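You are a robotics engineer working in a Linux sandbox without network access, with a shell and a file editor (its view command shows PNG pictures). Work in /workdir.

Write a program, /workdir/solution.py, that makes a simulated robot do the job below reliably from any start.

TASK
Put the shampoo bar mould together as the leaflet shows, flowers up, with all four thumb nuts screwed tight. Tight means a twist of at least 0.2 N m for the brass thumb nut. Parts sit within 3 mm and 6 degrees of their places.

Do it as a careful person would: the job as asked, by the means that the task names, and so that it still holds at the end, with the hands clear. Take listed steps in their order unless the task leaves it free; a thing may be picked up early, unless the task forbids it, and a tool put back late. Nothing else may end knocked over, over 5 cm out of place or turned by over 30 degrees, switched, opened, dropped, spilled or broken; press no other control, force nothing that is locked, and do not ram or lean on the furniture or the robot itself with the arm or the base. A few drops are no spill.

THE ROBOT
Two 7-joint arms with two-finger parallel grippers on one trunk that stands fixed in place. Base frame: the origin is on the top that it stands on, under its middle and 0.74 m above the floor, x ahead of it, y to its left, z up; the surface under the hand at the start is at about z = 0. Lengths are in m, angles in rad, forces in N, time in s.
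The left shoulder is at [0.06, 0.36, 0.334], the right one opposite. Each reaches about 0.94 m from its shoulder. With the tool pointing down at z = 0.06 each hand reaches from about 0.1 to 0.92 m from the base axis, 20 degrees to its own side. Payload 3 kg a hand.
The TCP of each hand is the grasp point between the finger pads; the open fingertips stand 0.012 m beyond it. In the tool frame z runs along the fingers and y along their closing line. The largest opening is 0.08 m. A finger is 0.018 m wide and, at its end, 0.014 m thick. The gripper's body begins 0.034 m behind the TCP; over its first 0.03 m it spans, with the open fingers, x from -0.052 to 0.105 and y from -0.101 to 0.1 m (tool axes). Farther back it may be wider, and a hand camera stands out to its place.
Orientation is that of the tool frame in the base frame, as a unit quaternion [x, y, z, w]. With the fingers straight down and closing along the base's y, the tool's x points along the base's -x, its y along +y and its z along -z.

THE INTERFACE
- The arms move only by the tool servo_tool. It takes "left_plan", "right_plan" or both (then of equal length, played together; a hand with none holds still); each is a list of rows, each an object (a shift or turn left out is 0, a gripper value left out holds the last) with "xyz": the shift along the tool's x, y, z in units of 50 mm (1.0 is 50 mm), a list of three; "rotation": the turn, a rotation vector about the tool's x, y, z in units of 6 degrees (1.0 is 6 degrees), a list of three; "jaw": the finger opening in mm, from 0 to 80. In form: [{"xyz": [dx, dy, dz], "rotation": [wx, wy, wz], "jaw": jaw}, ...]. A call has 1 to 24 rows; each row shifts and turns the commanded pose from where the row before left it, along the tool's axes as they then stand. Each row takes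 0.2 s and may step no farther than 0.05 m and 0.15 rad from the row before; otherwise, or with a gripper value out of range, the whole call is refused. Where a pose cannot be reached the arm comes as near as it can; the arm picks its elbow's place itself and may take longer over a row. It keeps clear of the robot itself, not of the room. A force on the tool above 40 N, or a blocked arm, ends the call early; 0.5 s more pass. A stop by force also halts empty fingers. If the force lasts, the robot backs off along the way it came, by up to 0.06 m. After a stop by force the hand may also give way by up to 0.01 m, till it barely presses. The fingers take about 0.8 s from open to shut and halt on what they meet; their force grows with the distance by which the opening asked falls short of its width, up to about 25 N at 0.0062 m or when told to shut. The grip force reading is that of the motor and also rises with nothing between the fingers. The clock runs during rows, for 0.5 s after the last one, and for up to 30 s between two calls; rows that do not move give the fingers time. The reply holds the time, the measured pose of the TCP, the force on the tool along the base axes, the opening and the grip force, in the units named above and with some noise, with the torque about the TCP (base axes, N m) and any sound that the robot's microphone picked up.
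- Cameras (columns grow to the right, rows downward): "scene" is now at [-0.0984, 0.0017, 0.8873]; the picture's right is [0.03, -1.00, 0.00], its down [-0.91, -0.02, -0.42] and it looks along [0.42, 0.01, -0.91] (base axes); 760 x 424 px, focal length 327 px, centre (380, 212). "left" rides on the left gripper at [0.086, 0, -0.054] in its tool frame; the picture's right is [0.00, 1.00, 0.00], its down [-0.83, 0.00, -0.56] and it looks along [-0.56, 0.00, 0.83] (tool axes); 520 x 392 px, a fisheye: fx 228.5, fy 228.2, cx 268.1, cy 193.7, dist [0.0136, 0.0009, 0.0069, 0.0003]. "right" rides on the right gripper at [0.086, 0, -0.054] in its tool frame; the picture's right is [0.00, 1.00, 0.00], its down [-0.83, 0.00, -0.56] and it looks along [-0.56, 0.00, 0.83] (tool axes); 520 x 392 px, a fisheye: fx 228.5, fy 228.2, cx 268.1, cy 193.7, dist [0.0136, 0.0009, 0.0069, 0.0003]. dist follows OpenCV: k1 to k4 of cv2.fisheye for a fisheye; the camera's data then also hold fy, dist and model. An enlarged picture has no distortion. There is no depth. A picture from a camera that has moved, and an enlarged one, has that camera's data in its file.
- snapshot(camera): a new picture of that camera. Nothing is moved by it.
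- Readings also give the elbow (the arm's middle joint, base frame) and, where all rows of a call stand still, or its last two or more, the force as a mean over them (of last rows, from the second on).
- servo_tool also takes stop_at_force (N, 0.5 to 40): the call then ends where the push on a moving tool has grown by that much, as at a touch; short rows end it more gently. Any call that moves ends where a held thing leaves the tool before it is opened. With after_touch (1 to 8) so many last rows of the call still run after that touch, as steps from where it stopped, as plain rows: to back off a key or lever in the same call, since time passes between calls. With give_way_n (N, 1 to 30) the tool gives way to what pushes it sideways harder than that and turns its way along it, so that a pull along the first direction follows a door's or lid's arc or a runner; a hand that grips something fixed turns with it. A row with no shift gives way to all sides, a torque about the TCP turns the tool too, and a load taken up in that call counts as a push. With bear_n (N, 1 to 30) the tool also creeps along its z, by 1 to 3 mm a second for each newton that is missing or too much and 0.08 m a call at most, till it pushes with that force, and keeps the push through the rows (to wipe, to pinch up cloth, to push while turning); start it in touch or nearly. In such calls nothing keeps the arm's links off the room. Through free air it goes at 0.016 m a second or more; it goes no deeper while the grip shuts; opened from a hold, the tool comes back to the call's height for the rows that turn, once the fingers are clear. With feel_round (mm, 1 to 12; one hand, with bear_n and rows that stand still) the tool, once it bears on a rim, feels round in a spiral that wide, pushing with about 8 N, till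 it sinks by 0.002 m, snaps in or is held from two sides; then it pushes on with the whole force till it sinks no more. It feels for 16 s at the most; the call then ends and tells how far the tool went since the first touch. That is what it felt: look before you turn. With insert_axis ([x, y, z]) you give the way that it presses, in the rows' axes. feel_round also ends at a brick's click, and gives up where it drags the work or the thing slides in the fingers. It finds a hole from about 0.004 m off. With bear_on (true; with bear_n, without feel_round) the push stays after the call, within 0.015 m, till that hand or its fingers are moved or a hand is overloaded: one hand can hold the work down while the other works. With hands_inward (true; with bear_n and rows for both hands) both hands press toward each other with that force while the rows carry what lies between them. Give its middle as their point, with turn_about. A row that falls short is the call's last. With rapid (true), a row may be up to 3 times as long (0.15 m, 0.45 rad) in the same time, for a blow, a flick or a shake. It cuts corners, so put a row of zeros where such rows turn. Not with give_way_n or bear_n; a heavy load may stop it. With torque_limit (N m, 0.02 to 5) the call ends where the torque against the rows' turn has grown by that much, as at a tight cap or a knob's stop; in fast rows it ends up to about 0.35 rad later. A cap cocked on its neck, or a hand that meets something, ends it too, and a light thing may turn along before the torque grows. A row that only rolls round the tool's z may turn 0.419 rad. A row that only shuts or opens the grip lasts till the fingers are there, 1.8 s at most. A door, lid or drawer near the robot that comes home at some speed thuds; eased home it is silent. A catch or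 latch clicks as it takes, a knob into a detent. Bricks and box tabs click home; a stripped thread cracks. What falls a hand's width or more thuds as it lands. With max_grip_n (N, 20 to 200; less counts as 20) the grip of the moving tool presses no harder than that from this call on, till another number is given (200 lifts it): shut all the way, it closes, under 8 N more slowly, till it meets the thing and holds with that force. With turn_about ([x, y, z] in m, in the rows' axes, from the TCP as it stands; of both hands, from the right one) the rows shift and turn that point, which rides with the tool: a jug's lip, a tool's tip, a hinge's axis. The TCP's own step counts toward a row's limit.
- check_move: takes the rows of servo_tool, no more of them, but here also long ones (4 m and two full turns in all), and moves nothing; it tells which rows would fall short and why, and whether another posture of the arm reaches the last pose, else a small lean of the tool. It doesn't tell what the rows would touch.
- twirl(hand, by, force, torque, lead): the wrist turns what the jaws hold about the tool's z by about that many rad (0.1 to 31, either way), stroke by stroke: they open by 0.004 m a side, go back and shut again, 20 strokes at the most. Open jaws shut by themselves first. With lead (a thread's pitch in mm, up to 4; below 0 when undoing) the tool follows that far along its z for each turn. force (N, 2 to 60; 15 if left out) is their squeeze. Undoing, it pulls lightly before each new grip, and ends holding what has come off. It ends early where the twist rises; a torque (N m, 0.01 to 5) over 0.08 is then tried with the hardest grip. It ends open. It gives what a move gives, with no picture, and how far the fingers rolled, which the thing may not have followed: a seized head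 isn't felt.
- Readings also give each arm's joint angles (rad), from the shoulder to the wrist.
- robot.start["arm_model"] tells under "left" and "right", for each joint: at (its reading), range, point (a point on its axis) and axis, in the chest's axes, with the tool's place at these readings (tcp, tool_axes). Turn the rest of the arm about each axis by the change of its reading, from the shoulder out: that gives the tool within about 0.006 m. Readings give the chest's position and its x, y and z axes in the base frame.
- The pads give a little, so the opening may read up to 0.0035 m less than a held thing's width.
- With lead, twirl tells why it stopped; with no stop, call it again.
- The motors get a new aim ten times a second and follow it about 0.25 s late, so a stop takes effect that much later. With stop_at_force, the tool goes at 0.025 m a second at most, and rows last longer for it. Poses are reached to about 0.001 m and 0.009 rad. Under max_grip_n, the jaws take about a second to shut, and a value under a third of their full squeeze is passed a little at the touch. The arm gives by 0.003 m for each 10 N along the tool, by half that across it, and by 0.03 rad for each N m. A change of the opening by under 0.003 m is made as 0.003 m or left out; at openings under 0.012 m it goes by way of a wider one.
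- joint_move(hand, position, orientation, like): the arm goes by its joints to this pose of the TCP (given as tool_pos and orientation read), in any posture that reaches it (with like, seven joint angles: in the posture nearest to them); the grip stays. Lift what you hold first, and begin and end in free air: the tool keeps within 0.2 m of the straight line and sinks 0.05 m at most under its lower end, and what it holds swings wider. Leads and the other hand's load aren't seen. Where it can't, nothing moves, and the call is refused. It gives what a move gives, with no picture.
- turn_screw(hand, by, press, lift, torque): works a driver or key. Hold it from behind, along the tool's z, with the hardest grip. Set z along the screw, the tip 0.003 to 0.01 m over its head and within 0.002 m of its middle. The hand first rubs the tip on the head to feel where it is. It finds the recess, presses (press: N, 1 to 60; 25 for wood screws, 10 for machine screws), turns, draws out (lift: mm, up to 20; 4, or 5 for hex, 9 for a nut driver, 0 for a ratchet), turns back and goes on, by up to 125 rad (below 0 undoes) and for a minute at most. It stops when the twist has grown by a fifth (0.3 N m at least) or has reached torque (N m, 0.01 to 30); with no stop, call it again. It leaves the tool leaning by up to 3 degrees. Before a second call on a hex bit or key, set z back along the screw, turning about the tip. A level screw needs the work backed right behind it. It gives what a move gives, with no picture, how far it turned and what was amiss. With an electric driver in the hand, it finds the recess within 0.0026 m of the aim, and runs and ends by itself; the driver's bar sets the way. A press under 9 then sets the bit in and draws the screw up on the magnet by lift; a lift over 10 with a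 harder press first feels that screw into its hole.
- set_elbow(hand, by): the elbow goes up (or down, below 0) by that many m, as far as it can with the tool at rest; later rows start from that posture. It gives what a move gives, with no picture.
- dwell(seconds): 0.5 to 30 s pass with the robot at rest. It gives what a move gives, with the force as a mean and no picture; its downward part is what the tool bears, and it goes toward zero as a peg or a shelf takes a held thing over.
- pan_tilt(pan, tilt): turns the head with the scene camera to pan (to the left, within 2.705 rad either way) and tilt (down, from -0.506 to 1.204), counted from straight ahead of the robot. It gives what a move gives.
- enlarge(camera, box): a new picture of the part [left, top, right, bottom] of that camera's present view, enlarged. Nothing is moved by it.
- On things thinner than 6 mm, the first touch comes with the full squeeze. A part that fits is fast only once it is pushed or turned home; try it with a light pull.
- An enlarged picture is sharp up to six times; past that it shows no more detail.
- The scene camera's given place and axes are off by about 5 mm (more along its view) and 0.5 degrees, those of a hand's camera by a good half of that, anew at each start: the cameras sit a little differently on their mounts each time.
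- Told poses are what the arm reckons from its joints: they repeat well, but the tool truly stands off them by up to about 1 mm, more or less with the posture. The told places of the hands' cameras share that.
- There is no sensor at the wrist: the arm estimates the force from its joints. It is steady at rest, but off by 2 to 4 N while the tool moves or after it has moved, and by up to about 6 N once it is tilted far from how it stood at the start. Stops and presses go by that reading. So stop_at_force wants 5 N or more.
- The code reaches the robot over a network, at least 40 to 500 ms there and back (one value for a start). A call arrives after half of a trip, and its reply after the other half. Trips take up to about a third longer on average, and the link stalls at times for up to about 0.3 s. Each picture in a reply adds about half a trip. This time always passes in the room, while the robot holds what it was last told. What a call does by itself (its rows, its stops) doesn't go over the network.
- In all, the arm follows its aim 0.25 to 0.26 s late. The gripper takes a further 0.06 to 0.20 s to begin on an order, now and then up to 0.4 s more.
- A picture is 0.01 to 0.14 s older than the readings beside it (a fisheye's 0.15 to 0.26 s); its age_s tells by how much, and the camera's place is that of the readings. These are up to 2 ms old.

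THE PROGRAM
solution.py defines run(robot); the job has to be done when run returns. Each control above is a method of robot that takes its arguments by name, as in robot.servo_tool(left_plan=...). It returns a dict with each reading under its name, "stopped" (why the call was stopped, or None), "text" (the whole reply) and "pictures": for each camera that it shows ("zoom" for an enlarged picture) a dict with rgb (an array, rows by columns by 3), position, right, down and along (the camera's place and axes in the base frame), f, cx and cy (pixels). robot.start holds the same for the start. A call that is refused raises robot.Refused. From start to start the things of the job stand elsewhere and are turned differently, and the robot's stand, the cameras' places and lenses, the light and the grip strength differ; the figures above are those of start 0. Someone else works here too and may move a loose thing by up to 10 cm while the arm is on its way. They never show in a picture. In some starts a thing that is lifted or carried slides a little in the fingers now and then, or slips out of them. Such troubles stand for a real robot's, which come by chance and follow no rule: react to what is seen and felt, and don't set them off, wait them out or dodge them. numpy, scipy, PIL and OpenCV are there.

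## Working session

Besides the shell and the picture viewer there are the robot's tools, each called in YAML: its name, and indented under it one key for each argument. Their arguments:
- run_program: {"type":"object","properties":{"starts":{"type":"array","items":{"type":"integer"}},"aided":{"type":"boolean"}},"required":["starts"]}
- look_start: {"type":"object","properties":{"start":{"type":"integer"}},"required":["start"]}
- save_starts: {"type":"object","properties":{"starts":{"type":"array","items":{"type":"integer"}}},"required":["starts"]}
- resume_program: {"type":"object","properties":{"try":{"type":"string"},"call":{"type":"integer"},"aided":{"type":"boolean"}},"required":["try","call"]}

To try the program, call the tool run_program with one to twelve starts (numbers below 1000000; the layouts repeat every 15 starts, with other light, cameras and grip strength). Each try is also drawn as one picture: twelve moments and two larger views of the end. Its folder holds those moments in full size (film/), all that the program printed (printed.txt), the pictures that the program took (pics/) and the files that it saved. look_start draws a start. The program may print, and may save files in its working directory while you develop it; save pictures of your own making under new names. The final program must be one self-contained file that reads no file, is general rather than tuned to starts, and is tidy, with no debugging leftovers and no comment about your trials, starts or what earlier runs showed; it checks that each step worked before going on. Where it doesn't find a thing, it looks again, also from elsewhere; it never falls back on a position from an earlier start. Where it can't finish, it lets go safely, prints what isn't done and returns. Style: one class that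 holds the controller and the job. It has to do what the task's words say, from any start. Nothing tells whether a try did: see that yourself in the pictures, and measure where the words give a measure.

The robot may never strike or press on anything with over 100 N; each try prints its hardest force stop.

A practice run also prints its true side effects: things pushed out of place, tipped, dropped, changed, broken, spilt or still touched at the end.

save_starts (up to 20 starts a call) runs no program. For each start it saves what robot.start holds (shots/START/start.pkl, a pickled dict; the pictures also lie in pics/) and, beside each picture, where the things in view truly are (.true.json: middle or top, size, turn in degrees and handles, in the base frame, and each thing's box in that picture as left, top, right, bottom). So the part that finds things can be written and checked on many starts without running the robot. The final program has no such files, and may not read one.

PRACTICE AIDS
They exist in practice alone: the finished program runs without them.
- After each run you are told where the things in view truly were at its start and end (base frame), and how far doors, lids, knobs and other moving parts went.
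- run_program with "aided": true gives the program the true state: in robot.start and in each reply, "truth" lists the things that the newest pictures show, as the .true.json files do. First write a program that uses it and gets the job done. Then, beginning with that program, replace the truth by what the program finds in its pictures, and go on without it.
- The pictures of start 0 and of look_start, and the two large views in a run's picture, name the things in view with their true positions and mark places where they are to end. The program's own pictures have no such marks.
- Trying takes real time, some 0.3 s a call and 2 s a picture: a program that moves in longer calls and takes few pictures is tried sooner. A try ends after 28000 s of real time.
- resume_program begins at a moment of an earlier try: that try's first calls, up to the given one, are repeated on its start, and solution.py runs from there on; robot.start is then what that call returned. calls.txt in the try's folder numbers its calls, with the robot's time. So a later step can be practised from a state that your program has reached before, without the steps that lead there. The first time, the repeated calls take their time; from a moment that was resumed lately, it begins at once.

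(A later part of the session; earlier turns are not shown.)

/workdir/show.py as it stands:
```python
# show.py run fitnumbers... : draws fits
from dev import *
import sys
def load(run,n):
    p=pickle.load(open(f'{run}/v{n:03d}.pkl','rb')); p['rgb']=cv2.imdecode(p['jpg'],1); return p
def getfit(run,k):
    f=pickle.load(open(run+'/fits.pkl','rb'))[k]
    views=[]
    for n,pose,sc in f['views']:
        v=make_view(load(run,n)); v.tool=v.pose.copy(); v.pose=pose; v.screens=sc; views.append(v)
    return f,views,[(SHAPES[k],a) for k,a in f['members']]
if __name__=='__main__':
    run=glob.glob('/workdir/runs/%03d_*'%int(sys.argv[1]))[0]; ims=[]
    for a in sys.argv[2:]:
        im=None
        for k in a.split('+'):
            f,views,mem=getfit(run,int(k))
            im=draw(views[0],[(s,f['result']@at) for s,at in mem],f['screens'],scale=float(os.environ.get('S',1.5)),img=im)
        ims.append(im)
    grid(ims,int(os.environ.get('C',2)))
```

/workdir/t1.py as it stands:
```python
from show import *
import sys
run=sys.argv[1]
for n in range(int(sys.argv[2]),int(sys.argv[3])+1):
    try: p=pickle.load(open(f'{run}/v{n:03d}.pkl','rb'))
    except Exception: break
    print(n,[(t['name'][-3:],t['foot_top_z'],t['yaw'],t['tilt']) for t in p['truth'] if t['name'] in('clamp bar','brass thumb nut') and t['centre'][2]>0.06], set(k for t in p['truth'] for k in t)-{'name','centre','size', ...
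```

```bash
cd /workdir && for s in 1 5 13; do grep -B4 -A3 "REFUSED twirl" runs/013_start$s/log.txt | cut -c1-220; echo; done; grep -n "twirl" runs/013_start5/calls.txt;  python t1.py runs/013_start9 88 102
```

```text
  268 400.7s servo l [371.9  21.4 116.  176.4  -0.5   0.1] w 25.0 F [ 0.4 -0.1  0.1] T [-0.06, -0.12, -0.01]  
  269 403.0s servo l [372.8  21.2 105.6 176.4  -0.3   0.1] w 24.4 F [0.3 0.9 1.9] T [0.07, -0.19, 0.24] {'stop_at_force': 5} STOP stopped in row 8 (left hand): the force on the tool changed by as much as was asked; the c
  270 464.4s twirl l [371.1  21.4 101.6 116.1  -0.3  -0.7] w 38.5 F [-0.1 -0.6 -0.9] T [0.06, -0.16, -0.08] {'by': 31, 'force': 15, 'torque': 0.35, 'lead': 1} 
      | fingers rolled: 16.755 / strokes: 6
  REFUSED twirl was refused: the controller broke the call off; the robot may have moved
MISHAP twirl was refused: the controller broke the call off; the robot may have moved [('brass thumb nut', [0.097, -0.019, 0.007], -63.0, 0), ('brass thumb nut', [0.371, 0.021, 0.097], 44.0, 0), ('brass thumb nut', [0.27
FILL thumb nut filled 11 real 1154 s
  272 532.1s servo l [371.3  21.3  99.6  75.5  -0.2  -1. ] w 46.5 F [-0.3  0.6  0.4] T [-0.17, -0.31, -0.07]  

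    fit#120 v[70] base [291.   47.7   8.4 -98.9  -0.    0.1] d [-0.4 -0.2  0.2 -0.1 -0.1 -0.1] sup 0.78 n 833 truth-est [ 0.   1.3 34.9] yaw -0.1 tilt 0
    fit#121 v[70] thumb nut [231.4 158.3 104.6  81.3  -0.3  -0.4] d [ 0.  -0.1 -0.  -0.1 -0.3  0. ] sup 0.75 n 61 truth-est [-0.4  0.7  0.4] yaw -0.3 tilt 1
  283 457.2s servo r [230.3 159.1 117.5   1.3  -0.1  -0.1] w 24.9 F [-0.1  0.7 -0.2] T [0.03, 0.04, -0.06]  
  284 459.6s servo r [230.5 159.2 107.2   0.9   0.2  -0.5] w 24.9 F [ 0.  -0.4  0.7] T [0.1, -0.07, 0.04] {'stop_at_force': 5} STOP stopped in row 8 (right hand): the force on the tool changed by as much as was asked; th
  REFUSED twirl was refused: the controller broke the call off; the robot may have moved
MISHAP twirl was refused: the controller broke the call off; the robot may have moved [('brass thumb nut', [0.231, 0.159, 0.112], 81.0, 1), ('brass thumb nut', [0.172, -0.134, 0.007], 0.0, 0), ('brass thumb nut', [0.279,
FILL thumb nut filled 11 real 684 s
  285 521.1s servo r [231.3 157.9 207.4 -59.1   0.8  -0.5] w 38.6 F [ 0.6  1.3 -2.1] T [-0.11, 0.07, -0.21]  

  334 720.2s twirl r [257.3 231.7 104.6 143.5  -0.6   0.1] w 38.3 F [-1.4 -1.2 -0.7] T [0.12, -0.19, 0.03] {'by': 31, 'force': 15, 'torque': 0.35, 'lead': 1} 
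      | fingers rolled: 10.996 / strokes: 8
  336 785.4s twirl r [256.9 231.9 101.  -36.5   0.4   0.9] w 38.6 F [-0.5 -0.6  0.2] T [-0.01, -0.13, 0.06] {'by': 31, 'force': 15, 'torque': 0.35, 'lead': 1} 
      | fingers rolled: 18.85 / strokes: 7
  REFUSED twirl was refused: the controller broke the call off; the robot may have moved
MISHAP twirl was refused: the controller broke the call off; the robot may have moved [('brass thumb nut', [0.191, 0.095, 0.093], 127.0, 0), ('brass thumb nut', [0.257, 0.232, 0.095], 72.0, 0), ('brass thumb nut', [0.242
FILL thumb nut filled 12 real 1598 s
  338 851.7s servo r [257.6 232.   99.9  80.8  -1.2  -0.2] w 46.2 F [-2.1 -0.3 -2. ] T [0.01, -0.29, 0.09]  

88 [('bar', [0.075, 0.087], -89.0, 0), ('bar', [0.075, 0.087], -89.0, 0), ('nut', [0.087, 0.101], 42.0, 0)] 
89 [('bar', [0.075, 0.087], -89.0, 0), ('bar', [0.073, 0.097], -89.0, 4), ('nut', [0.086, 0.1], -121.0, 0)] 
90 [('bar', [0.075, 0.087], -89.0, 0), ('bar', [0.073, 0.097], -89.0, 4), ('nut', [0.086, 0.1], -128.0, 0)] 
91 [('bar', [0.075, 0.087], -89.0, 0), ('bar', [0.073, 0.097], -89.0, 4), ('nut', [0.086, 0.1], -128.0, 0)] 
92 [('bar', [0.075, 0.087], -89.0, 0), ('bar', [0.073, 0.097], -89.0, 4), ('nut', [0.086, 0.1], -128.0, 0)] 
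93 [('bar', [0.075, 0.087], -89.0, 0), ('bar', [0.073, 0.097], -89.0, 4), ('nut', [0.086, 0.1], -128.0, 0)] 
94 [('bar', [0.075, 0.087], -89.0, 0), ('bar', [0.073, 0.097], -89.0, 4), ('nut', [0.086, 0.1], -128.0, 0)] 
95 [('bar', [0.075, 0.087], -89.0, 0), ('bar', [0.073, 0.097], -89.0, 4), ('nut', [0.086, 0.1], -128.0, 0), ('nut', [0.195, 0.21], -1.0, 1)] 
96 [('bar', [0.075, 0.087], -89.0, 0), ('bar', [0.073, 0.097], -89.0, 4), ('nut', [0.086, 0.1], -128.0, 0), ('nut', [0.105, 0.119], -1.0, 0)] 
97 [('bar', [0.074, 0.087], -89.0, 0), ('bar', [0.073, 0.097], -89.0, 4), ('nut', [0.086, 0.1], -127.0, 0), ('nut', [0.095, 0.111], 31.0, 4)] 
98 [('bar', [0.074, 0.087], -89.0, 0), ('bar', [0.073, 0.097], -89.0, 4), ('nut', [0.086, 0.1], -127.0, 0), ('nut', [0.095, 0.111], -149.0, 4)] 
99 [('bar', [0.074, 0.087], -89.0, 0), ('bar', [0.073, 0.097], -89.0, 4), ('nut', [0.086, 0.1], -127.0, 0), ('nut', [0.095, 0.111], 30.0, 4)] 
100 [('bar', [0.074, 0.087], -89.0, 0), ('bar', [0.073, 0.097], -89.0, 4), ('nut', [0.086, 0.1], -127.0, 0), ('nut', [0.095, 0.111], -151.0, 4)] 
101 [('bar', [0.074, 0.087], -89.0, 0), ('bar', [0.073, 0.097], -89.0, 4), ('nut', [0.086, 0.1], -127.0, 0), ('nut', [0.095, 0.111], 29.0, 4)] 
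102 [('bar', [0.074, 0.087], -89.0, 0), ('bar', [0.073, 0.097], -89.0, 4), ('nut', [0.086, 0.1], -127.0, 0), ('nut', [0.095, 0.111], -152.0, 4)] 
```

```bash
cd /workdir; ls; wc -l src/*.py; cat build.sh; ls runs | head -50
```

```text
build.sh
dev.py
kin.py
lib0.py
mont.py
pics
plantest.py
rect.py
runs
shots
show.py
solution.py
src
start0
t1.py
t2.py
t3.py
t4.py
tmp
  131 src/a_geometry.py
  152 src/b_shapes.py
  213 src/c_edges.py
  123 src/e_arm.py
  485 src/m_job.py
   74 src/y_log.py
   28 src/z_aided.py
 1206 total
#!/bin/bash
# build.sh [aided|log|final]
cd /workdir
case $1 in
 aided) cat src/[a-x]_*.py src/y_log.py src/z_aided.py > solution.py;;
 log) (cat src/[a-x]_*.py src/y_log.py; echo; echo "Job = Logged") > solution.py;;
 final) cat src/[a-x]_*.py > solution.py;;
 *) cat src/[a-x]_*.py src/y_log.py $1 > solution.py;;
esac
python -c "import ast;ast.parse(open('solution.py').read())" && wc -l solution.py
002_start1
003_start0
004_start12
005_start12
007_start12
008_start12
009_start12
010_start12
011_start1
012_start1
012_start16
012_start31
013_start0
013_start1
013_start13
013_start16
013_start2
013_start3
013_start5
013_start9
```

```bash
cd /workdir; cat src/a_geometry.py src/b_shapes.py src/c_edges.py src/e_arm.py
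```

```text
"""Put the shampoo bar mould together as its leaflet shows.

Parts are found by their colour and outline, measured by fitting their known shapes to the
edges in the pictures, carried to their seats on the base and checked there.
"""
import functools
import itertools
from types import SimpleNamespace as Record

import cv2
import numpy as np
from scipy.spatial.transform import Rotation

MM = 0.001
DEG = np.pi / 180
UP = np.array([0.0, 0.0, 1.0])


# ---------------------------------------------------------------- poses and boxes

def changed(record, **fields):
    return Record(**{**vars(record), **fields})


def frame(xyz=(0, 0, 0), yaw=0.0, pitch=0.0, roll=0.0):
    """A pose as a 4 x 4 matrix."""
    pose = np.eye(4)
    pose[:3, :3] = Rotation.from_euler("ZYX", [yaw, pitch, roll]).as_matrix()
    pose[:3, 3] = xyz
    return pose


def inverse(pose):
    return np.linalg.inv(pose)


def apply(pose, points):
    return np.asarray(points, float) @ pose[:3, :3].T + pose[:3, 3]


def shifted(pose, by):
    moved = pose.copy()
    moved[:3, 3] += by
    return moved


def nudged(pose, twist, axes, about):
    """The pose shifted by twist[:3] and turned by twist[3:] about a point, in the given axes."""
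    turn = Rotation.from_rotvec(axes @ twist[3:]).as_matrix()
    moved = np.eye(4)
    moved[:3, :3] = turn @ pose[:3, :3]
    moved[:3, 3] = about + turn @ (pose[:3, 3] - about) + axes @ twist[:3]
    return moved


def turn_between(first, second):
    """The rotation vector from one pose to another, in the axes that both are given in."""
    return Rotation.from_matrix(second[:3, :3] @ first[:3, :3].T).as_rotvec()


def apart(first, second, lever):
    """How far two poses differ at a point that lies the lever's length from their origin."""
    return np.linalg.norm(np.r_[(first - second)[:3, 3], lever * turn_between(first, second)])


def unit(vectors):
    return vectors / (np.linalg.norm(vectors, axis=-1, keepdims=True) + 1e-12)


def wrap(angle, period=2 * np.pi):
    return (angle + period / 2) % period - period / 2


def heading(pose):
    return np.arctan2(pose[1, 0], pose[0, 0])


def blocks(limits):
    """Boxes from rows of (x0, x1, y0, y1, z0, z1) in mm. A box is centre, half size and axes."""
    limits = np.sort(np.array(limits, float).reshape(-1, 3, 2), axis=2) * MM
    axes = np.tile(np.eye(3).ravel(), (len(limits), 1))
    return np.hstack([limits.mean(2), (limits[..., 1] - limits[..., 0]) / 2, axes])


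def placed(boxes, pose, grow=0.0):
    axes = pose[:3, :3] @ boxes[:, 6:].reshape(-1, 3, 3)
    return np.hstack([apply(pose, boxes[:, :3]), boxes[:, 3:6] + grow, axes.reshape(-1, 9)])


def joined(groups):
    return np.vstack([np.zeros((0, 15))] + list(groups))


def corners(boxes):
    signs = np.array(list(itertools.product((-1, 1), repeat=3)))
    offsets = np.einsum("bij,bkj->bki", boxes[:, 6:].reshape(-1, 3, 3), signs * boxes[:, None, 3:6])
    return boxes[:, None, :3] + offsets


def gap(first, second, far=0.03):
    """The least distance between two sets of boxes, below 0 where they overlap, at most far."""
    extent = [np.einsum("bij,bj->bi", np.abs(b[:, 6:].reshape(-1, 3, 3)), b[:, 3:6])
              for b in (first, second)]
    apart = np.abs(first[:, None, :3] - second[None, :, :3]) - extent[0][:, None] - extent[1][None]
    rows, columns = np.nonzero(apart.max(2) < far)
    if not len(rows):
        return far
    first, second = first[rows], second[columns]
    a, b = (boxes[:, 6:].reshape(-1, 3, 3).transpose(0, 2, 1) for boxes in (first, second))
    across = np.cross(a[:, :, None], b[:, None]).reshape(-1, 9, 3)
    across = np.where(np.linalg.norm(across, axis=2, keepdims=True) > 1e-4, unit(across), a[:, :1])
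    axes = np.concatenate([a, b, across], axis=1)
    distance = np.abs(np.einsum("pki,pi->pk", axes, first[:, :3] - second[:, :3]))
    for sides, boxes in ((a, first), (b, second)):
        distance -= np.einsum("pkj,pj->pk", np.abs(axes @ sides.transpose(0, 2, 1)), boxes[:, 3:6])
    return min(far, distance.max(1).min())


def hidden(points, eye, boxes):
    """Which points a box hides from the eye."""
    covered = np.zeros(len(points), bool)
    rays = points - eye
    for box in boxes:
        axes = box[6:].reshape(3, 3)
        start, step = (eye - box[:3]) @ axes, rays @ axes + 1e-12
        near, far = (-box[3:6] - start) / step, (box[3:6] - start) / step
        enter, leave = np.minimum(near, far).max(1), np.maximum(near, far).min(1)
        covered |= (enter < leave) & (enter < 1) & (leave > 0)
    return covered


# ---------------------------------------------------------------- the kit, in mm
# A part's frame lies in the middle of its underside, x along its length and z up.
# An edge sample is a row of point, direction, the normals of its two faces, the ways across
# these faces, and the radius of a round side whose outline it stands for.

SPACING = 2.0
MAT = 8.2
BOARD = 19.5
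ROD_TOP = 90.0
RODS = [(x, y) for x in (-100.1, 100.1) for y in (-76.2, 76.2)]
PINS = [(x, y) for x in (-54.0, 54.0) for y in (-27.0, 27.0)]


def samples(points, along, normals, ways, radius=0.0):
    columns = [np.asarray(points) * MM, along, *normals, *(np.asarray(way) * MM for way in ways)]
    rows = np.hstack([np.broadcast_to(column, (len(points), 3)) for column in columns])
    return np.hstack([rows, np.full((len(rows), 1), radius * MM)])


def line(start, end, normals, ways, radius=0.0):
    start, end = np.array(start, float), np.array(end, float)
    length = np.linalg.norm(end - start)
    count = int(length / SPACING) if length > 2.5 else 0
    points = start + np.outer((np.arange(count) + 0.5) / max(count, 1), end - start)
    return samples(points, unit(end - start), normals, ways, radius)


def rim(centre, radius, side, width, depth, face=1):
    """The rim of a disc (side 1) or a hole (side -1) on the top (face 1) or underside (face -1)."""
    angles = np.linspace(0, 2 * np.pi, max(16, int(2 * np.pi * radius / SPACING)), endpoint=False)
    out = np.stack([np.cos(angles), np.sin(angles), 0 * angles], 1)
    return samples(np.array(centre) + radius * out, np.cross(UP, out), (face * UP, side * out),
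                   (-side * width * out, -face * depth * UP))


def post(x, y, radius, low, high):
    none = (np.zeros(3), np.zeros(3))
    return np.vstack([line((x, y, low), (x, y, high), none, none, side * radius)
                      for side in (-1, 1)])


def prism(outline, thickness):
    """The edges of a board whose face has this outline of (x, z), running anticlockwise."""
    outline = np.insert(np.array(outline, float), 1, 0.0, axis=1)
    ahead, behind = np.roll(outline, -1, 0) - outline, np.roll(outline, 1, 0) - outline
    outward = unit(np.cross([0, 1, 0], ahead))
    half = np.array([0, thickness / 2, 0])
    edges = []
    for index, corner in enumerate(outline):
        for side in (-1, 1):
            edges.append(line(corner + side * half, corner + ahead[index] + side * half,
                              (side * unit(half), outward[index]),
                              (-min(12, np.ptp(outline[:, 2])) * outward[index], -2 * side * half)))
        edges.append(line(corner - half, corner + half, (outward[index], outward[index - 1]),
                          (ahead[index], behind[index])))
    return np.vstack(edges)


def shape(size, edges, limits):
    size = np.array(size) * MM
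    return Record(size=size, middle=size * UP / 2, edges=np.vstack(edges), boxes=blocks(limits))


def panel(length, thickness, height, upper=(), lower=(), ears=(0, 0), bevel=1.5):
    """A wall or divider with notches (middle, width, depth) and ears (length, height)."""
    def notched(notches, level, way):
        points = []
        for middle, width, depth in sorted(notches, reverse=way < 0):
            first, last = middle - way * width / 2, middle + way * width / 2
            points += [(first - way * bevel, level), (first, level + way * bevel),
                       (first, level + way * depth), (last, level + way * depth),
                       (last, level + way * bevel), (last + way * bevel, level)]
        return points

    end, body, shoulder = length / 2, length / 2 - ears[0], height - ears[1]
    side = [(body, 0), (body, shoulder), (end, shoulder)] if ears[0] else [(end, 0)]
    outline = (notched(lower, 0, 1) + side + [(end, height)] + notched(upper, height, -1)
               + [(-end, height)] + [(-x, z) for x, z in side[::-1]])
    cuts = sorted({-end, -body, body, end} | {middle + way * width / 2 for way in (-1, 1)
                                              for middle, width, _ in (*upper, *lower)})
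    limits = []
    for first, last in zip(cuts, cuts[1:]):
        cut = [sum(depth for middle, width, depth in notches
                   if abs(first + last - 2 * middle) < width) for notches in (lower, upper)]
        low = shoulder if abs(first + last) > 2 * body else cut[0]
        limits.append((first, last, -thickness / 2, thickness / 2, low, height - cut[1]))
    return shape((length, thickness, height), [prism(outline, thickness)], limits)


def slab(length, width, height):
    outline = [(-length / 2, 0), (length / 2, 0), (length / 2, height), (-length / 2, height)]
    return prism(outline, width), (-length / 2, length / 2, -width / 2, width / 2, 0, height)


def drilled(length, width, height, hole_at, radius):
    edges, limits = slab(length, width, height)
    holes = [rim((x, 0, z), radius, -1, 6, 50, face) for x in (-hole_at, hole_at)
             for z, face in ((0, -1), (height, 1))]
    return shape((length, width, height), [edges] + holes, [limits])


def mould_base():
    edges, limits = slab(236, 190, BOARD)
    rods = [post(x, y, 3, BOARD + 6, ROD_TOP - 3) for x, y in RODS]
    posts = [(x - 2, x + 2, y - 2, y + 2, BOARD, top)
             for places, top in ((RODS, ROD_TOP), (PINS, BOARD + 10)) for x, y in places]
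    return shape((236, 190, BOARD), [edges] + rods, [limits] + posts)


def thumb_nut():
    rims = [rim((0, 0, z), radius, side, 8, 50, face) for radius, side in ((11.4, 1), (3.3, -1))
            for z, face in ((0, -1), (14, 1))]
    return shape((26, 26, 14), rims, [(-10.5, 10.5, -4, 4, 0, 14), (-4, 4, -10.5, 10.5, 0, 14),
                                      (-8, 8, -8, 8, 0, 14)])


SHAPES = {
    "base": mould_base(),
    "flower plate": drilled(156, 48, 9.6, 54, 3.5),
    "short wall": panel(152, 12, 51, upper=[(-58.2, 13.2, 23.3), (0, 5, 16), (58.2, 13.2, 23.3)]),
    "long wall": panel(220, 12, 46.3, upper=[(-27, 5, 15.6), (27, 5, 15.6)],
                       lower=[(-85.15, 13.2, 23.3), (85.15, 13.2, 23.3)]),
    "long divider": panel(182, 4, 45.8, upper=[(-27, 5, 18.5), (27, 5, 18.5)], ears=(12.7, 15.1)),
    "short divider": panel(128, 4, 35, lower=[(0, 5, 17.5)], ears=(12.8, 14.4)),
    "clamp bar": drilled(176, 20, 12, 76.2, 3.75),
    "thumb nut": thumb_nut(),
}


def on_mat(pose):
    """The pose laid level on the mat."""
    return frame([*pose[:2, 3], MAT * MM], heading(pose))


def seat(kind, x, y, level, yaw, entry, drop=0.0):
    """A part's place on the base, the height over it where the part first meets its guides, and
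    how far it may be left to slide down them."""
    return Record(kind=kind, pose=frame(np.array([x, y, BOARD + level]) * MM, yaw * DEG),
                  entry=entry * MM, drop=drop * MM)


SEATS = [
    *(seat("flower plate", 0, y, 0, 0, 10, 6.5) for y in (-27, 27)),
    *(seat("short wall", x, 0, -5, 90, 15) for x in (-85.15, 85.15)),
    *(seat("long wall", 0, y, 0, 0, 46) for y in (-58.2, 58.2)),
    seat("long divider", 0, 0, 0, 0, 46),
    *(seat("short divider", x, 0, 10.2, 90, 36) for x in (-27, 27)),
    *(seat("clamp bar", x, 0, 46.3, 90, 24.2) for x in (-100.1, 100.1)),
    *(seat("thumb nut", x, y, 58.3, 0, 12.2) for x, y in RODS),
]


# ---------------------------------------------------------------- measuring with edges

COLOUR_AXES = np.array([[0.45, 0.9, 0.55], [0.75, -0.9, 0.55], [0.35, 0.0, -1.1]], np.float32)
STEP = 0.5


def make_lens(picture):
    return Record(pose=camera_pose(picture), dist=picture.get("dist"),
                  size=np.array(picture["rgb"].shape[1::-1]),
                  focal=np.array([picture["f"], picture.get("fy", picture["f"])]),
                  centre=np.array([picture["cx"], picture["cy"]]) - 0.5)


def make_view(picture):
    """A picture with its camera, prepared for finding edges."""
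    smooth = cv2.GaussianBlur(np.asarray(picture["rgb"], np.float32), (0, 0), 0.8)
    mixed = smooth @ COLOUR_AXES
    lit = cv2.blur(smooth.max(2), (9, 9)) > 8
    grain = np.median(np.linalg.norm(np.diff(mixed, axis=1), axis=2)[lit[:, 1:]])
    usable = cv2.erode(lit.astype(np.uint8), np.ones((9, 9)), borderValue=0) > 0
    return changed(make_lens(picture), rgb=smooth, mixed=mixed, grain=max(grain, 0.5),
                   usable=usable, screens=joined([]))


def project(view, points):
    """Pixel coordinates of points in the base frame; far outside for those behind the camera."""
    local = (points - view.pose[:3, 3]) @ view.pose[:3, :3]
    if view.dist is None:
        scale = 1 / np.maximum(local[..., 2], 1e-4)
    else:
        radius = np.hypot(local[..., 0], local[..., 1]) + 1e-9
        angle = np.arctan2(radius, local[..., 2])
        scale = angle * np.polyval([*view.dist[::-1], 1], angle ** 2) / radius
    return local[..., :2] * scale[..., None] * view.focal + view.centre


def in_sight(view, pixels):
    column, row = np.moveaxis(np.clip(pixels, 0, view.size - 1).round().astype(int), -1, 0)
    return view.usable[row, column]


def read(image, pixels):
    """The image's values at an array of pixel coordinates with at least one row."""
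    pixels = pixels.astype(np.float32)
    return cv2.remap(image, pixels[..., 0], pixels[..., 1], cv2.INTER_LINEAR,
                     borderMode=cv2.BORDER_REPLICATE)


def visible_edges(view, members, screens):
    """Where the view should show clean edges of the members, a list of (shape, pose)."""
    eye = view.pose[:3, 3]
    found = []
    for index, (form, pose) in enumerate(members):
        vectors = form.edges[:, :18].reshape(-1, 6, 3) @ pose[:3, :3].T
        radius = form.edges[:, 18:]
        points = vectors[:, 0] + pose[:3, 3]
        points += radius * unit(np.cross(vectors[:, 1], eye - points))
        facing = np.einsum("nfi,ni->nf", vectors[:, 2:4], eye - points) > 0
        pixels = project(view, points)
        keep = (facing.any(1) | (radius[:, 0] != 0)) & in_sight(view, pixels)
        points, vectors, facing, pixels = points[keep], vectors[keep], facing[keep], pixels[keep]
        slope = np.stack([project(view, points + 1e-5 * axis) - pixels for axis in np.eye(3)], 2)
        along = np.einsum("nui,ni->nu", slope, vectors[:, 1]) / 1e-5
        normal = unit(along[:, ::-1] * [1, -1])
        pull = np.einsum("nu,nui->ni", normal, slope) / 1e-5
        widths = np.abs(np.einsum("nfi,ni->nf", vectors[:, 4:6], pull))
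        blurred = (facing & (widths > 0.5) & (widths < 2.5)).any(1)
        others = [placed(other.boxes, at, 0.8 * MM)
                  for number, (other, at) in enumerate(members) if number != index]
        cover = joined([placed(form.boxes, pose, -0.25 * MM), screens, view.screens] + others)
        keep = ~blurred & ~hidden(points, eye, cover)
        weight = np.minimum(1, np.linalg.norm(along, axis=1) * SPACING * MM / 3)
        found.append(np.column_stack([points, pixels, normal, pull, weight,
                                      np.full(len(points), index), ~facing.all(1)])[keep])
    found = np.vstack(found)
    return Record(points=found[:, :3], pixels=found[:, 3:5], normal=found[:, 5:7],
                  pull=found[:, 7:10], weight=found[:, 10], member=found[:, 11],
                  outline=found[:, 12] > 0)


def contrast(view, edges, reach):
    """How much of an edge the picture shows at each step across each sample, in units of grain."""
    offsets = np.arange(-reach - STEP, reach + 1.5 * STEP, STEP)
    if not len(edges.pixels):
        return np.zeros((0, len(offsets) - 2))
    track = edges.pixels[:, None] + offsets[:, None] * edges.normal[:, None]
    along = 1.5 * edges.normal[:, None, ::-1] * [1, -1]
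    before, middle, after = (read(view.mixed, track + side * along) for side in (-1, 0, 1))
    mean = (before + middle + after) / 3
    across = np.linalg.norm(mean[:, 2:] - mean[:, :-2], axis=2) / (2 * STEP)
    lengthwise = np.linalg.norm(after - before, axis=2)[:, 1:-1] / 3
    return np.maximum(across - 0.7 * lengthwise, 0) / view.grain * in_sight(view, track[:, 1:-1])


def certainty(strength):
    return strength ** 2 / (strength ** 2 + 3.0 ** 2)


def nearest_edges(view, edges, reach):
    """For each sample, the offset of the likeliest edge in pixels and how sure that edge is."""
    profile = contrast(view, edges, reach)
    offsets = np.arange(-reach, reach + STEP / 2, STEP)[1:-1]
    before, middle, after = profile[:, :-2], profile[:, 1:-1], profile[:, 2:]
    peaks = np.where((middle > before) & (middle >= after), middle, 0)
    best = (np.sqrt(peaks) * np.exp(-(offsets / reach) ** 2)).argmax(1)
    before, middle, after, peak = (values[np.arange(len(best)), best]
                                   for values in (before, middle, after, peaks))
    fine = np.clip((after - before) / (2 * (2 * middle - before - after) + 1e-9), -0.5, 0.5)
    return offsets[best] + STEP * fine, certainty(peak)


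def leverage(edges, axes, about):
    """Pixels that each sample moves across its edge for each component of a twist."""
    return np.hstack([edges.pull @ axes, np.cross(edges.points - about, edges.pull) @ axes])


def best_twist(profile, rates, weight, doubt):
    """The twist within the doubt that lays the samples on the most edges, by random search."""
    generator = np.random.default_rng(0)
    rows, middle = np.arange(len(profile)), profile.shape[1] // 2
    padded = np.pad(certainty(profile), ((0, 0), (1, 1))).astype(np.float32)
    seeds, width = np.zeros((1, 6)), 1.0
    for blur in (5.0, 3.0, 2.0, 1.0):
        table = cv2.GaussianBlur(padded, (0, 1), blur)
        tries = seeds[generator.integers(len(seeds), size=1200)]
        tries = np.vstack([seeds, tries + generator.normal(size=tries.shape) * doubt * width])
        columns = np.clip((tries @ rates.T / STEP).round().astype(int) + middle + 1,
                          0, padded.shape[1] - 1)
        score = table[rows, columns] @ weight * (1 - 0.006 * ((tries / doubt) ** 2).sum(1))
        seeds, width = tries[np.argsort(-score)[:12]], width * 0.35
    return seeds[0]


def spread(across, up, tilt, turn):
    """How far a pose may be off, from mm and degrees."""
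    return np.array([across * MM, across * MM, up * MM, tilt * DEG, tilt * DEG, turn * DEG])


def fit(views, members, pose, doubt, screens=(), axes=np.eye(3), rough=True):
    """Fit the pose of a rigid group of members, each a (shape, pose in the group), to the views.

    The doubt says how far the pose may be off, along and about the axes.
    """
    doubt, screens = np.array(doubt, float), joined(screens)
    middle = apply(members[0][1], members[0][0].middle)
    drift = np.zeros(6)

    def edges_in(view):
        return visible_edges(view, [(form, pose @ at) for form, at in members], screens)

    for scale in (1.0, 0.4) if rough else ():
        seen = [edges_in(view) for view in views]
        rates = np.vstack([leverage(edges, axes, apply(pose, middle)) for edges in seen])
        if len(rates) < 8:
            break
        reach = int(np.clip(2.5 * scale * np.linalg.norm(rates * doubt, axis=1).mean(), 4, 70))
        profile = np.vstack([contrast(view, edges, reach) for view, edges in zip(views, seen)])
        weight = np.concatenate([edges.weight for edges in seen])
        thin = slice(None, None, len(rates) // 500 + 1)
        twist = best_twist(profile[thin], rates[thin], weight[thin], doubt * scale)
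        pose, drift = nudged(pose, twist, axes, apply(pose, middle)), drift + twist
    for reach in (4, 3, 2.5, 2.5):
        seen = [edges_in(view) for view in views]
        rates = np.vstack([leverage(edges, axes, apply(pose, middle)) for edges in seen])
        offset, sure = np.hstack([nearest_edges(view, edges, reach)
                                  for view, edges in zip(views, seen)])
        weight = np.concatenate([edges.weight for edges in seen])
        twist, knowledge = robust_step(rates, offset, weight * sure, reach / 4, drift, doubt)
        pose, drift = nudged(pose, twist, axes, apply(pose, middle)), drift + twist
    agree = sure * (np.abs(offset - rates @ twist) < 1.2)
    share = weight[:, None] * rates ** 2
    return Record(pose=pose, amount=weight.sum(), support=agree @ weight / (weight.sum() + 1e-9),
                  by_axis=agree @ share / (share.sum(0) + 1e-9),
                  error=np.sqrt(np.diag(np.linalg.inv(knowledge))))


def robust_step(rates, offset, weight, tolerance, drift, doubt):
    """The step that best explains the offsets, with outliers damped and the doubt as a prior."""
    step = np.zeros(len(doubt))
    for _ in range(5):
        trust = weight / (1 + ((offset - rates @ step) / tolerance) ** 2)
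        knowledge = rates.T @ (rates * trust[:, None]) + np.diag(doubt ** -2.0)
        step = np.linalg.solve(knowledge, rates.T @ (trust * offset) - drift / doubt ** 2)
    return step, knowledge


def fit_mount(views, members, pose, screens):
    """The correction of a hand camera's told pose that makes its views of one thing agree."""
    doubt = np.array([4 * MM] * 3 + [0.5 * DEG] * 3
                      + [20 * MM, 20 * MM, 0.05 * MM, 0.05 * DEG, 0.05 * DEG, 5 * DEG])
    fits = [fit([view], members, pose, spread(5, 3, 0.3, 1.5), screens) for view in views]
    seen = [visible_edges(view, [(form, found.pose @ at) for form, at in members], joined(screens))
            for view, found in zip(views, fits)]
    matches = [nearest_edges(view, edges, 2.5) for view, edges in zip(views, seen)]
    weight = np.concatenate([edges.weight * sure for edges, (_, sure) in zip(seen, matches)])
    mount, drift = np.eye(4), np.zeros(12)
    for tolerance in (20, 3, 1, 0.7):
        rates, misses = [], []
        for view, found, edges, (offset, _) in zip(views, fits, seen, matches):
            camera = changed(view, pose=view.pose @ mount)
            now = Record(pull=edges.pull, points=apply(pose @ inverse(found.pose), edges.points))
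            misses.append(offset + ((edges.pixels - project(camera, now.points)) * edges.normal).sum(1))
            rates.append(np.hstack([-leverage(now, camera.pose[:3, :3], camera.pose[:3, 3]),
                                    leverage(now, np.eye(3), pose[:3, 3])]))
        rates, misses = np.vstack(rates), np.concatenate(misses)
        step, _ = robust_step(rates, misses, weight, tolerance, drift, doubt)
        mount = mount @ nudged(np.eye(4), step[:6], np.eye(3), np.zeros(3))
        pose, drift = nudged(pose, step[6:], np.eye(3), pose[:3, 3]), drift + step
    agree = np.abs(misses - rates @ step) < 1.2
    return Record(mount=mount, pose=pose, agreement=agree @ weight / (weight.sum() + 1e-9),
                  support=min(found.support for found in fits))


# ---------------------------------------------------------------- the arms

HANDS = ("left", "right")
DOWNWARD = np.diag([-1.0, 1.0, -1.0, 1.0])
FINGERTIP = 12 * MM
WIDE_OPEN = 80 * MM
JOINT_MARGIN = np.array([0.1, 0.1, 1.8, 0.02, 1.6, 0.1, 0.15])
HEAD_POST = blocks([(-27, 27, -27, 27, 0, 450), (-48, 48, -48, 48, 0, 20)])
PEDESTAL = blocks([(-150, 70, -92, 92, 0, 25), (-110, 55, -58, 58, 25, 145),
                   (-48, 48, -48, 48, 145, 300)])
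PALM = blocks([(-20, 20, -92, 92, -110, -34), (-19, 19, -102, 102, -115, -42),
               (-53, -30, -17, 17, -86, -47), (76, 113, -17, 17, -85, -47),
               (30, 90, -8, 8, -100, -68), (-25, 25, -92, 92, -155, -115),
               (-42, 42, -42, 42, -280, -95)])


def other(hand):
    return HANDS[1 - HANDS.index(hand)]


@functools.cache
def fingers(opening):
    """The two fingers in the tool frame."""
    inner = opening / 2 / MM
    return blocks([(-wide, wide, side * inner, side * (inner + thick), low, high)
                   for wide, thick, low, high in ((9, 14, -4, 12), (10, 19, -12, -4),
                                                  (10.5, 27, -34, -12)) for side in (-1, 1)])


def pose_of(axes, position):
    pose = frame(position)
    pose[:3, :3] = Rotation.from_matrix(np.array(axes).T).as_matrix()
    return pose


def camera_pose(picture):
    return pose_of([picture["right"], picture["down"], picture["along"]], picture["position"])


def make_arm(start, hand):
    """An arm's joints and its camera's told mount, from what the robot says at the start."""
    model, chest = start["arm_model"][hand], pose_of(start["chest axes"], start["chest position"])
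    tool = chest @ pose_of(model["tool_axes"], model["tcp"])
    points, limits = apply(chest, model["point"]), np.array(model["range"]).T
    side, lens = np.sign(points[1, 1]), make_lens(start["pictures"][hand])
    told = shifted(tool, np.array(start[hand + "_tool_pos"]) - tool[:3, 3])
    return Record(side=side, zero=np.array(model["at"]), points=points, tool=tool,
                  axes=unit(np.array(model["axis"]) @ chest[:3, :3].T),
                  low=limits[0] + JOINT_MARGIN, high=limits[1] - JOINT_MARGIN,
                  pedestal=placed(PEDESTAL, frame(points[1] * [1, 1, 0])),
                  rest=frame(points[1] + [0.36, side * 0.05, 0.26], side * 10 * DEG) @ DOWNWARD,
                  aim=told, lens=lens, camera=inverse(told) @ lens.pose, mount=np.eye(4))


def forward(arm, angles):
    """The tool's pose and each joint's point and axis at these joint angles."""
    turns = Rotation.from_rotvec(arm.axes * (angles - arm.zero)[:, None]).as_matrix()
    turn, shift, points, axes = np.eye(3), np.zeros(3), [], []
    for point, axis, step in zip(arm.points, arm.axes, turns):
        points.append(turn @ point + shift)
        axes.append(turn @ axis)
        turn = turn @ step
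        shift = points[-1] - turn @ point
    pose = np.eye(4)
    pose[:3, :3], pose[:3, 3] = turn, shift
    return pose @ arm.tool, np.array(points), np.array(axes)


def posture(arm, tool):
    """Joint angles that reach the pose with the elbow up, or None."""
    wrist = apply(tool, [0, 0, -0.2]) - arm.points[1]
    bearing = np.arctan2(wrist[1], wrist[0])
    middle = (arm.low[6] + arm.high[6]) / 2
    roll = middle + wrap(arm.side * (heading(tool @ DOWNWARD) - bearing) - middle)
    angles = np.array([-arm.side * bearing, 0.3, 0, 2.2, 0, 0.65, roll])
    for _ in range(16):
        pose, points, axes = forward(arm, angles)
        miss = np.r_[tool[:3, 3] - pose[:3, 3], 0.3 * turn_between(pose, tool)]
        if np.linalg.norm(miss) < 2e-4:
            bent = angles[3] > 0.7
            return angles if bent and np.all((angles > arm.low) & (angles < arm.high)) else None
        rates = np.vstack([np.cross(axes, pose[:3, 3] - points).T, 0.3 * axes.T])
        step = rates.T @ np.linalg.solve(rates @ rates.T + 1e-4 * np.eye(6), miss)
        angles = angles + step * min(1, 0.5 / np.abs(step).max())
    return None


def limbs(arm, angles):
    """Boxes for the shoulder, the upper arm, the elbow, the forearm and the wrist."""
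    _, points, axes = forward(arm, angles)
    boxes = []
    for first, last, hinge, reach, wide in ((1, 3, 1, 0, 0.115), (1, 3, 1, 1, 0.05),
                                            (3, 5, 3, 0, 0.11), (3, 5, 5, 1, 0.05),
                                            (5, 6, 5, 1, 0.045)):
        span = points[last] - points[first]
        thin = unit(np.cross(span, axes[hinge]))
        sides = np.column_stack([unit(span), np.cross(thin, unit(span)), thin])
        boxes.append(np.r_[points[first] + reach * span / 2,
                           reach * np.linalg.norm(span) / 2 + 0.045, wide, 0.045, sides.ravel()])
    return np.array(boxes)


@functools.cache
def grips(kind):
    """Ways to hold a part from above, the plainest first. A grip's pose is the tool's in the part."""
    length, width, height = SHAPES[kind].size / MM
    levels = {2.5: 0, 5.0: 1} if height < 20 else {height - 18: 0, height - 12: 1, height - 8: 2}
    rolls = (0, -6, 6, -9, 9) if width < 6 else (0,)
    if kind == "thumb nut":
        offsets, turns, pitches = (0,), range(0, 360, 20), (0, -15, 15, -25, 25, -35, 35)
    else:
        spans = (0, 14, 27, 42, length / 2 - 24, length / 2 - 8, length / 2)
        offsets = sorted({side * span for span in spans for side in (-1, 1)})
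        turns, pitches = (0, 180), (0, -12, 12, -24, 24)
    found = []
    for offset, level, turn, pitch, roll in itertools.product(offsets, levels, turns, pitches, rolls):
        tip = np.array([offset, 0, level + 9 * abs(np.sin(pitch * DEG))]) * MM
        pose = frame(tip, turn * DEG, pitch * DEG) @ DOWNWARD @ frame([0, 0, -FINGERTIP])
        found.append(Record(pose=pose, roll=roll * DEG, offset=offset * MM, pitch=pitch * DEG,
                            cost=abs(offset) / 20 + levels[level] + abs(pitch) / 6 + abs(roll) / 4))
    return sorted(found, key=lambda grip: grip.cost)
```

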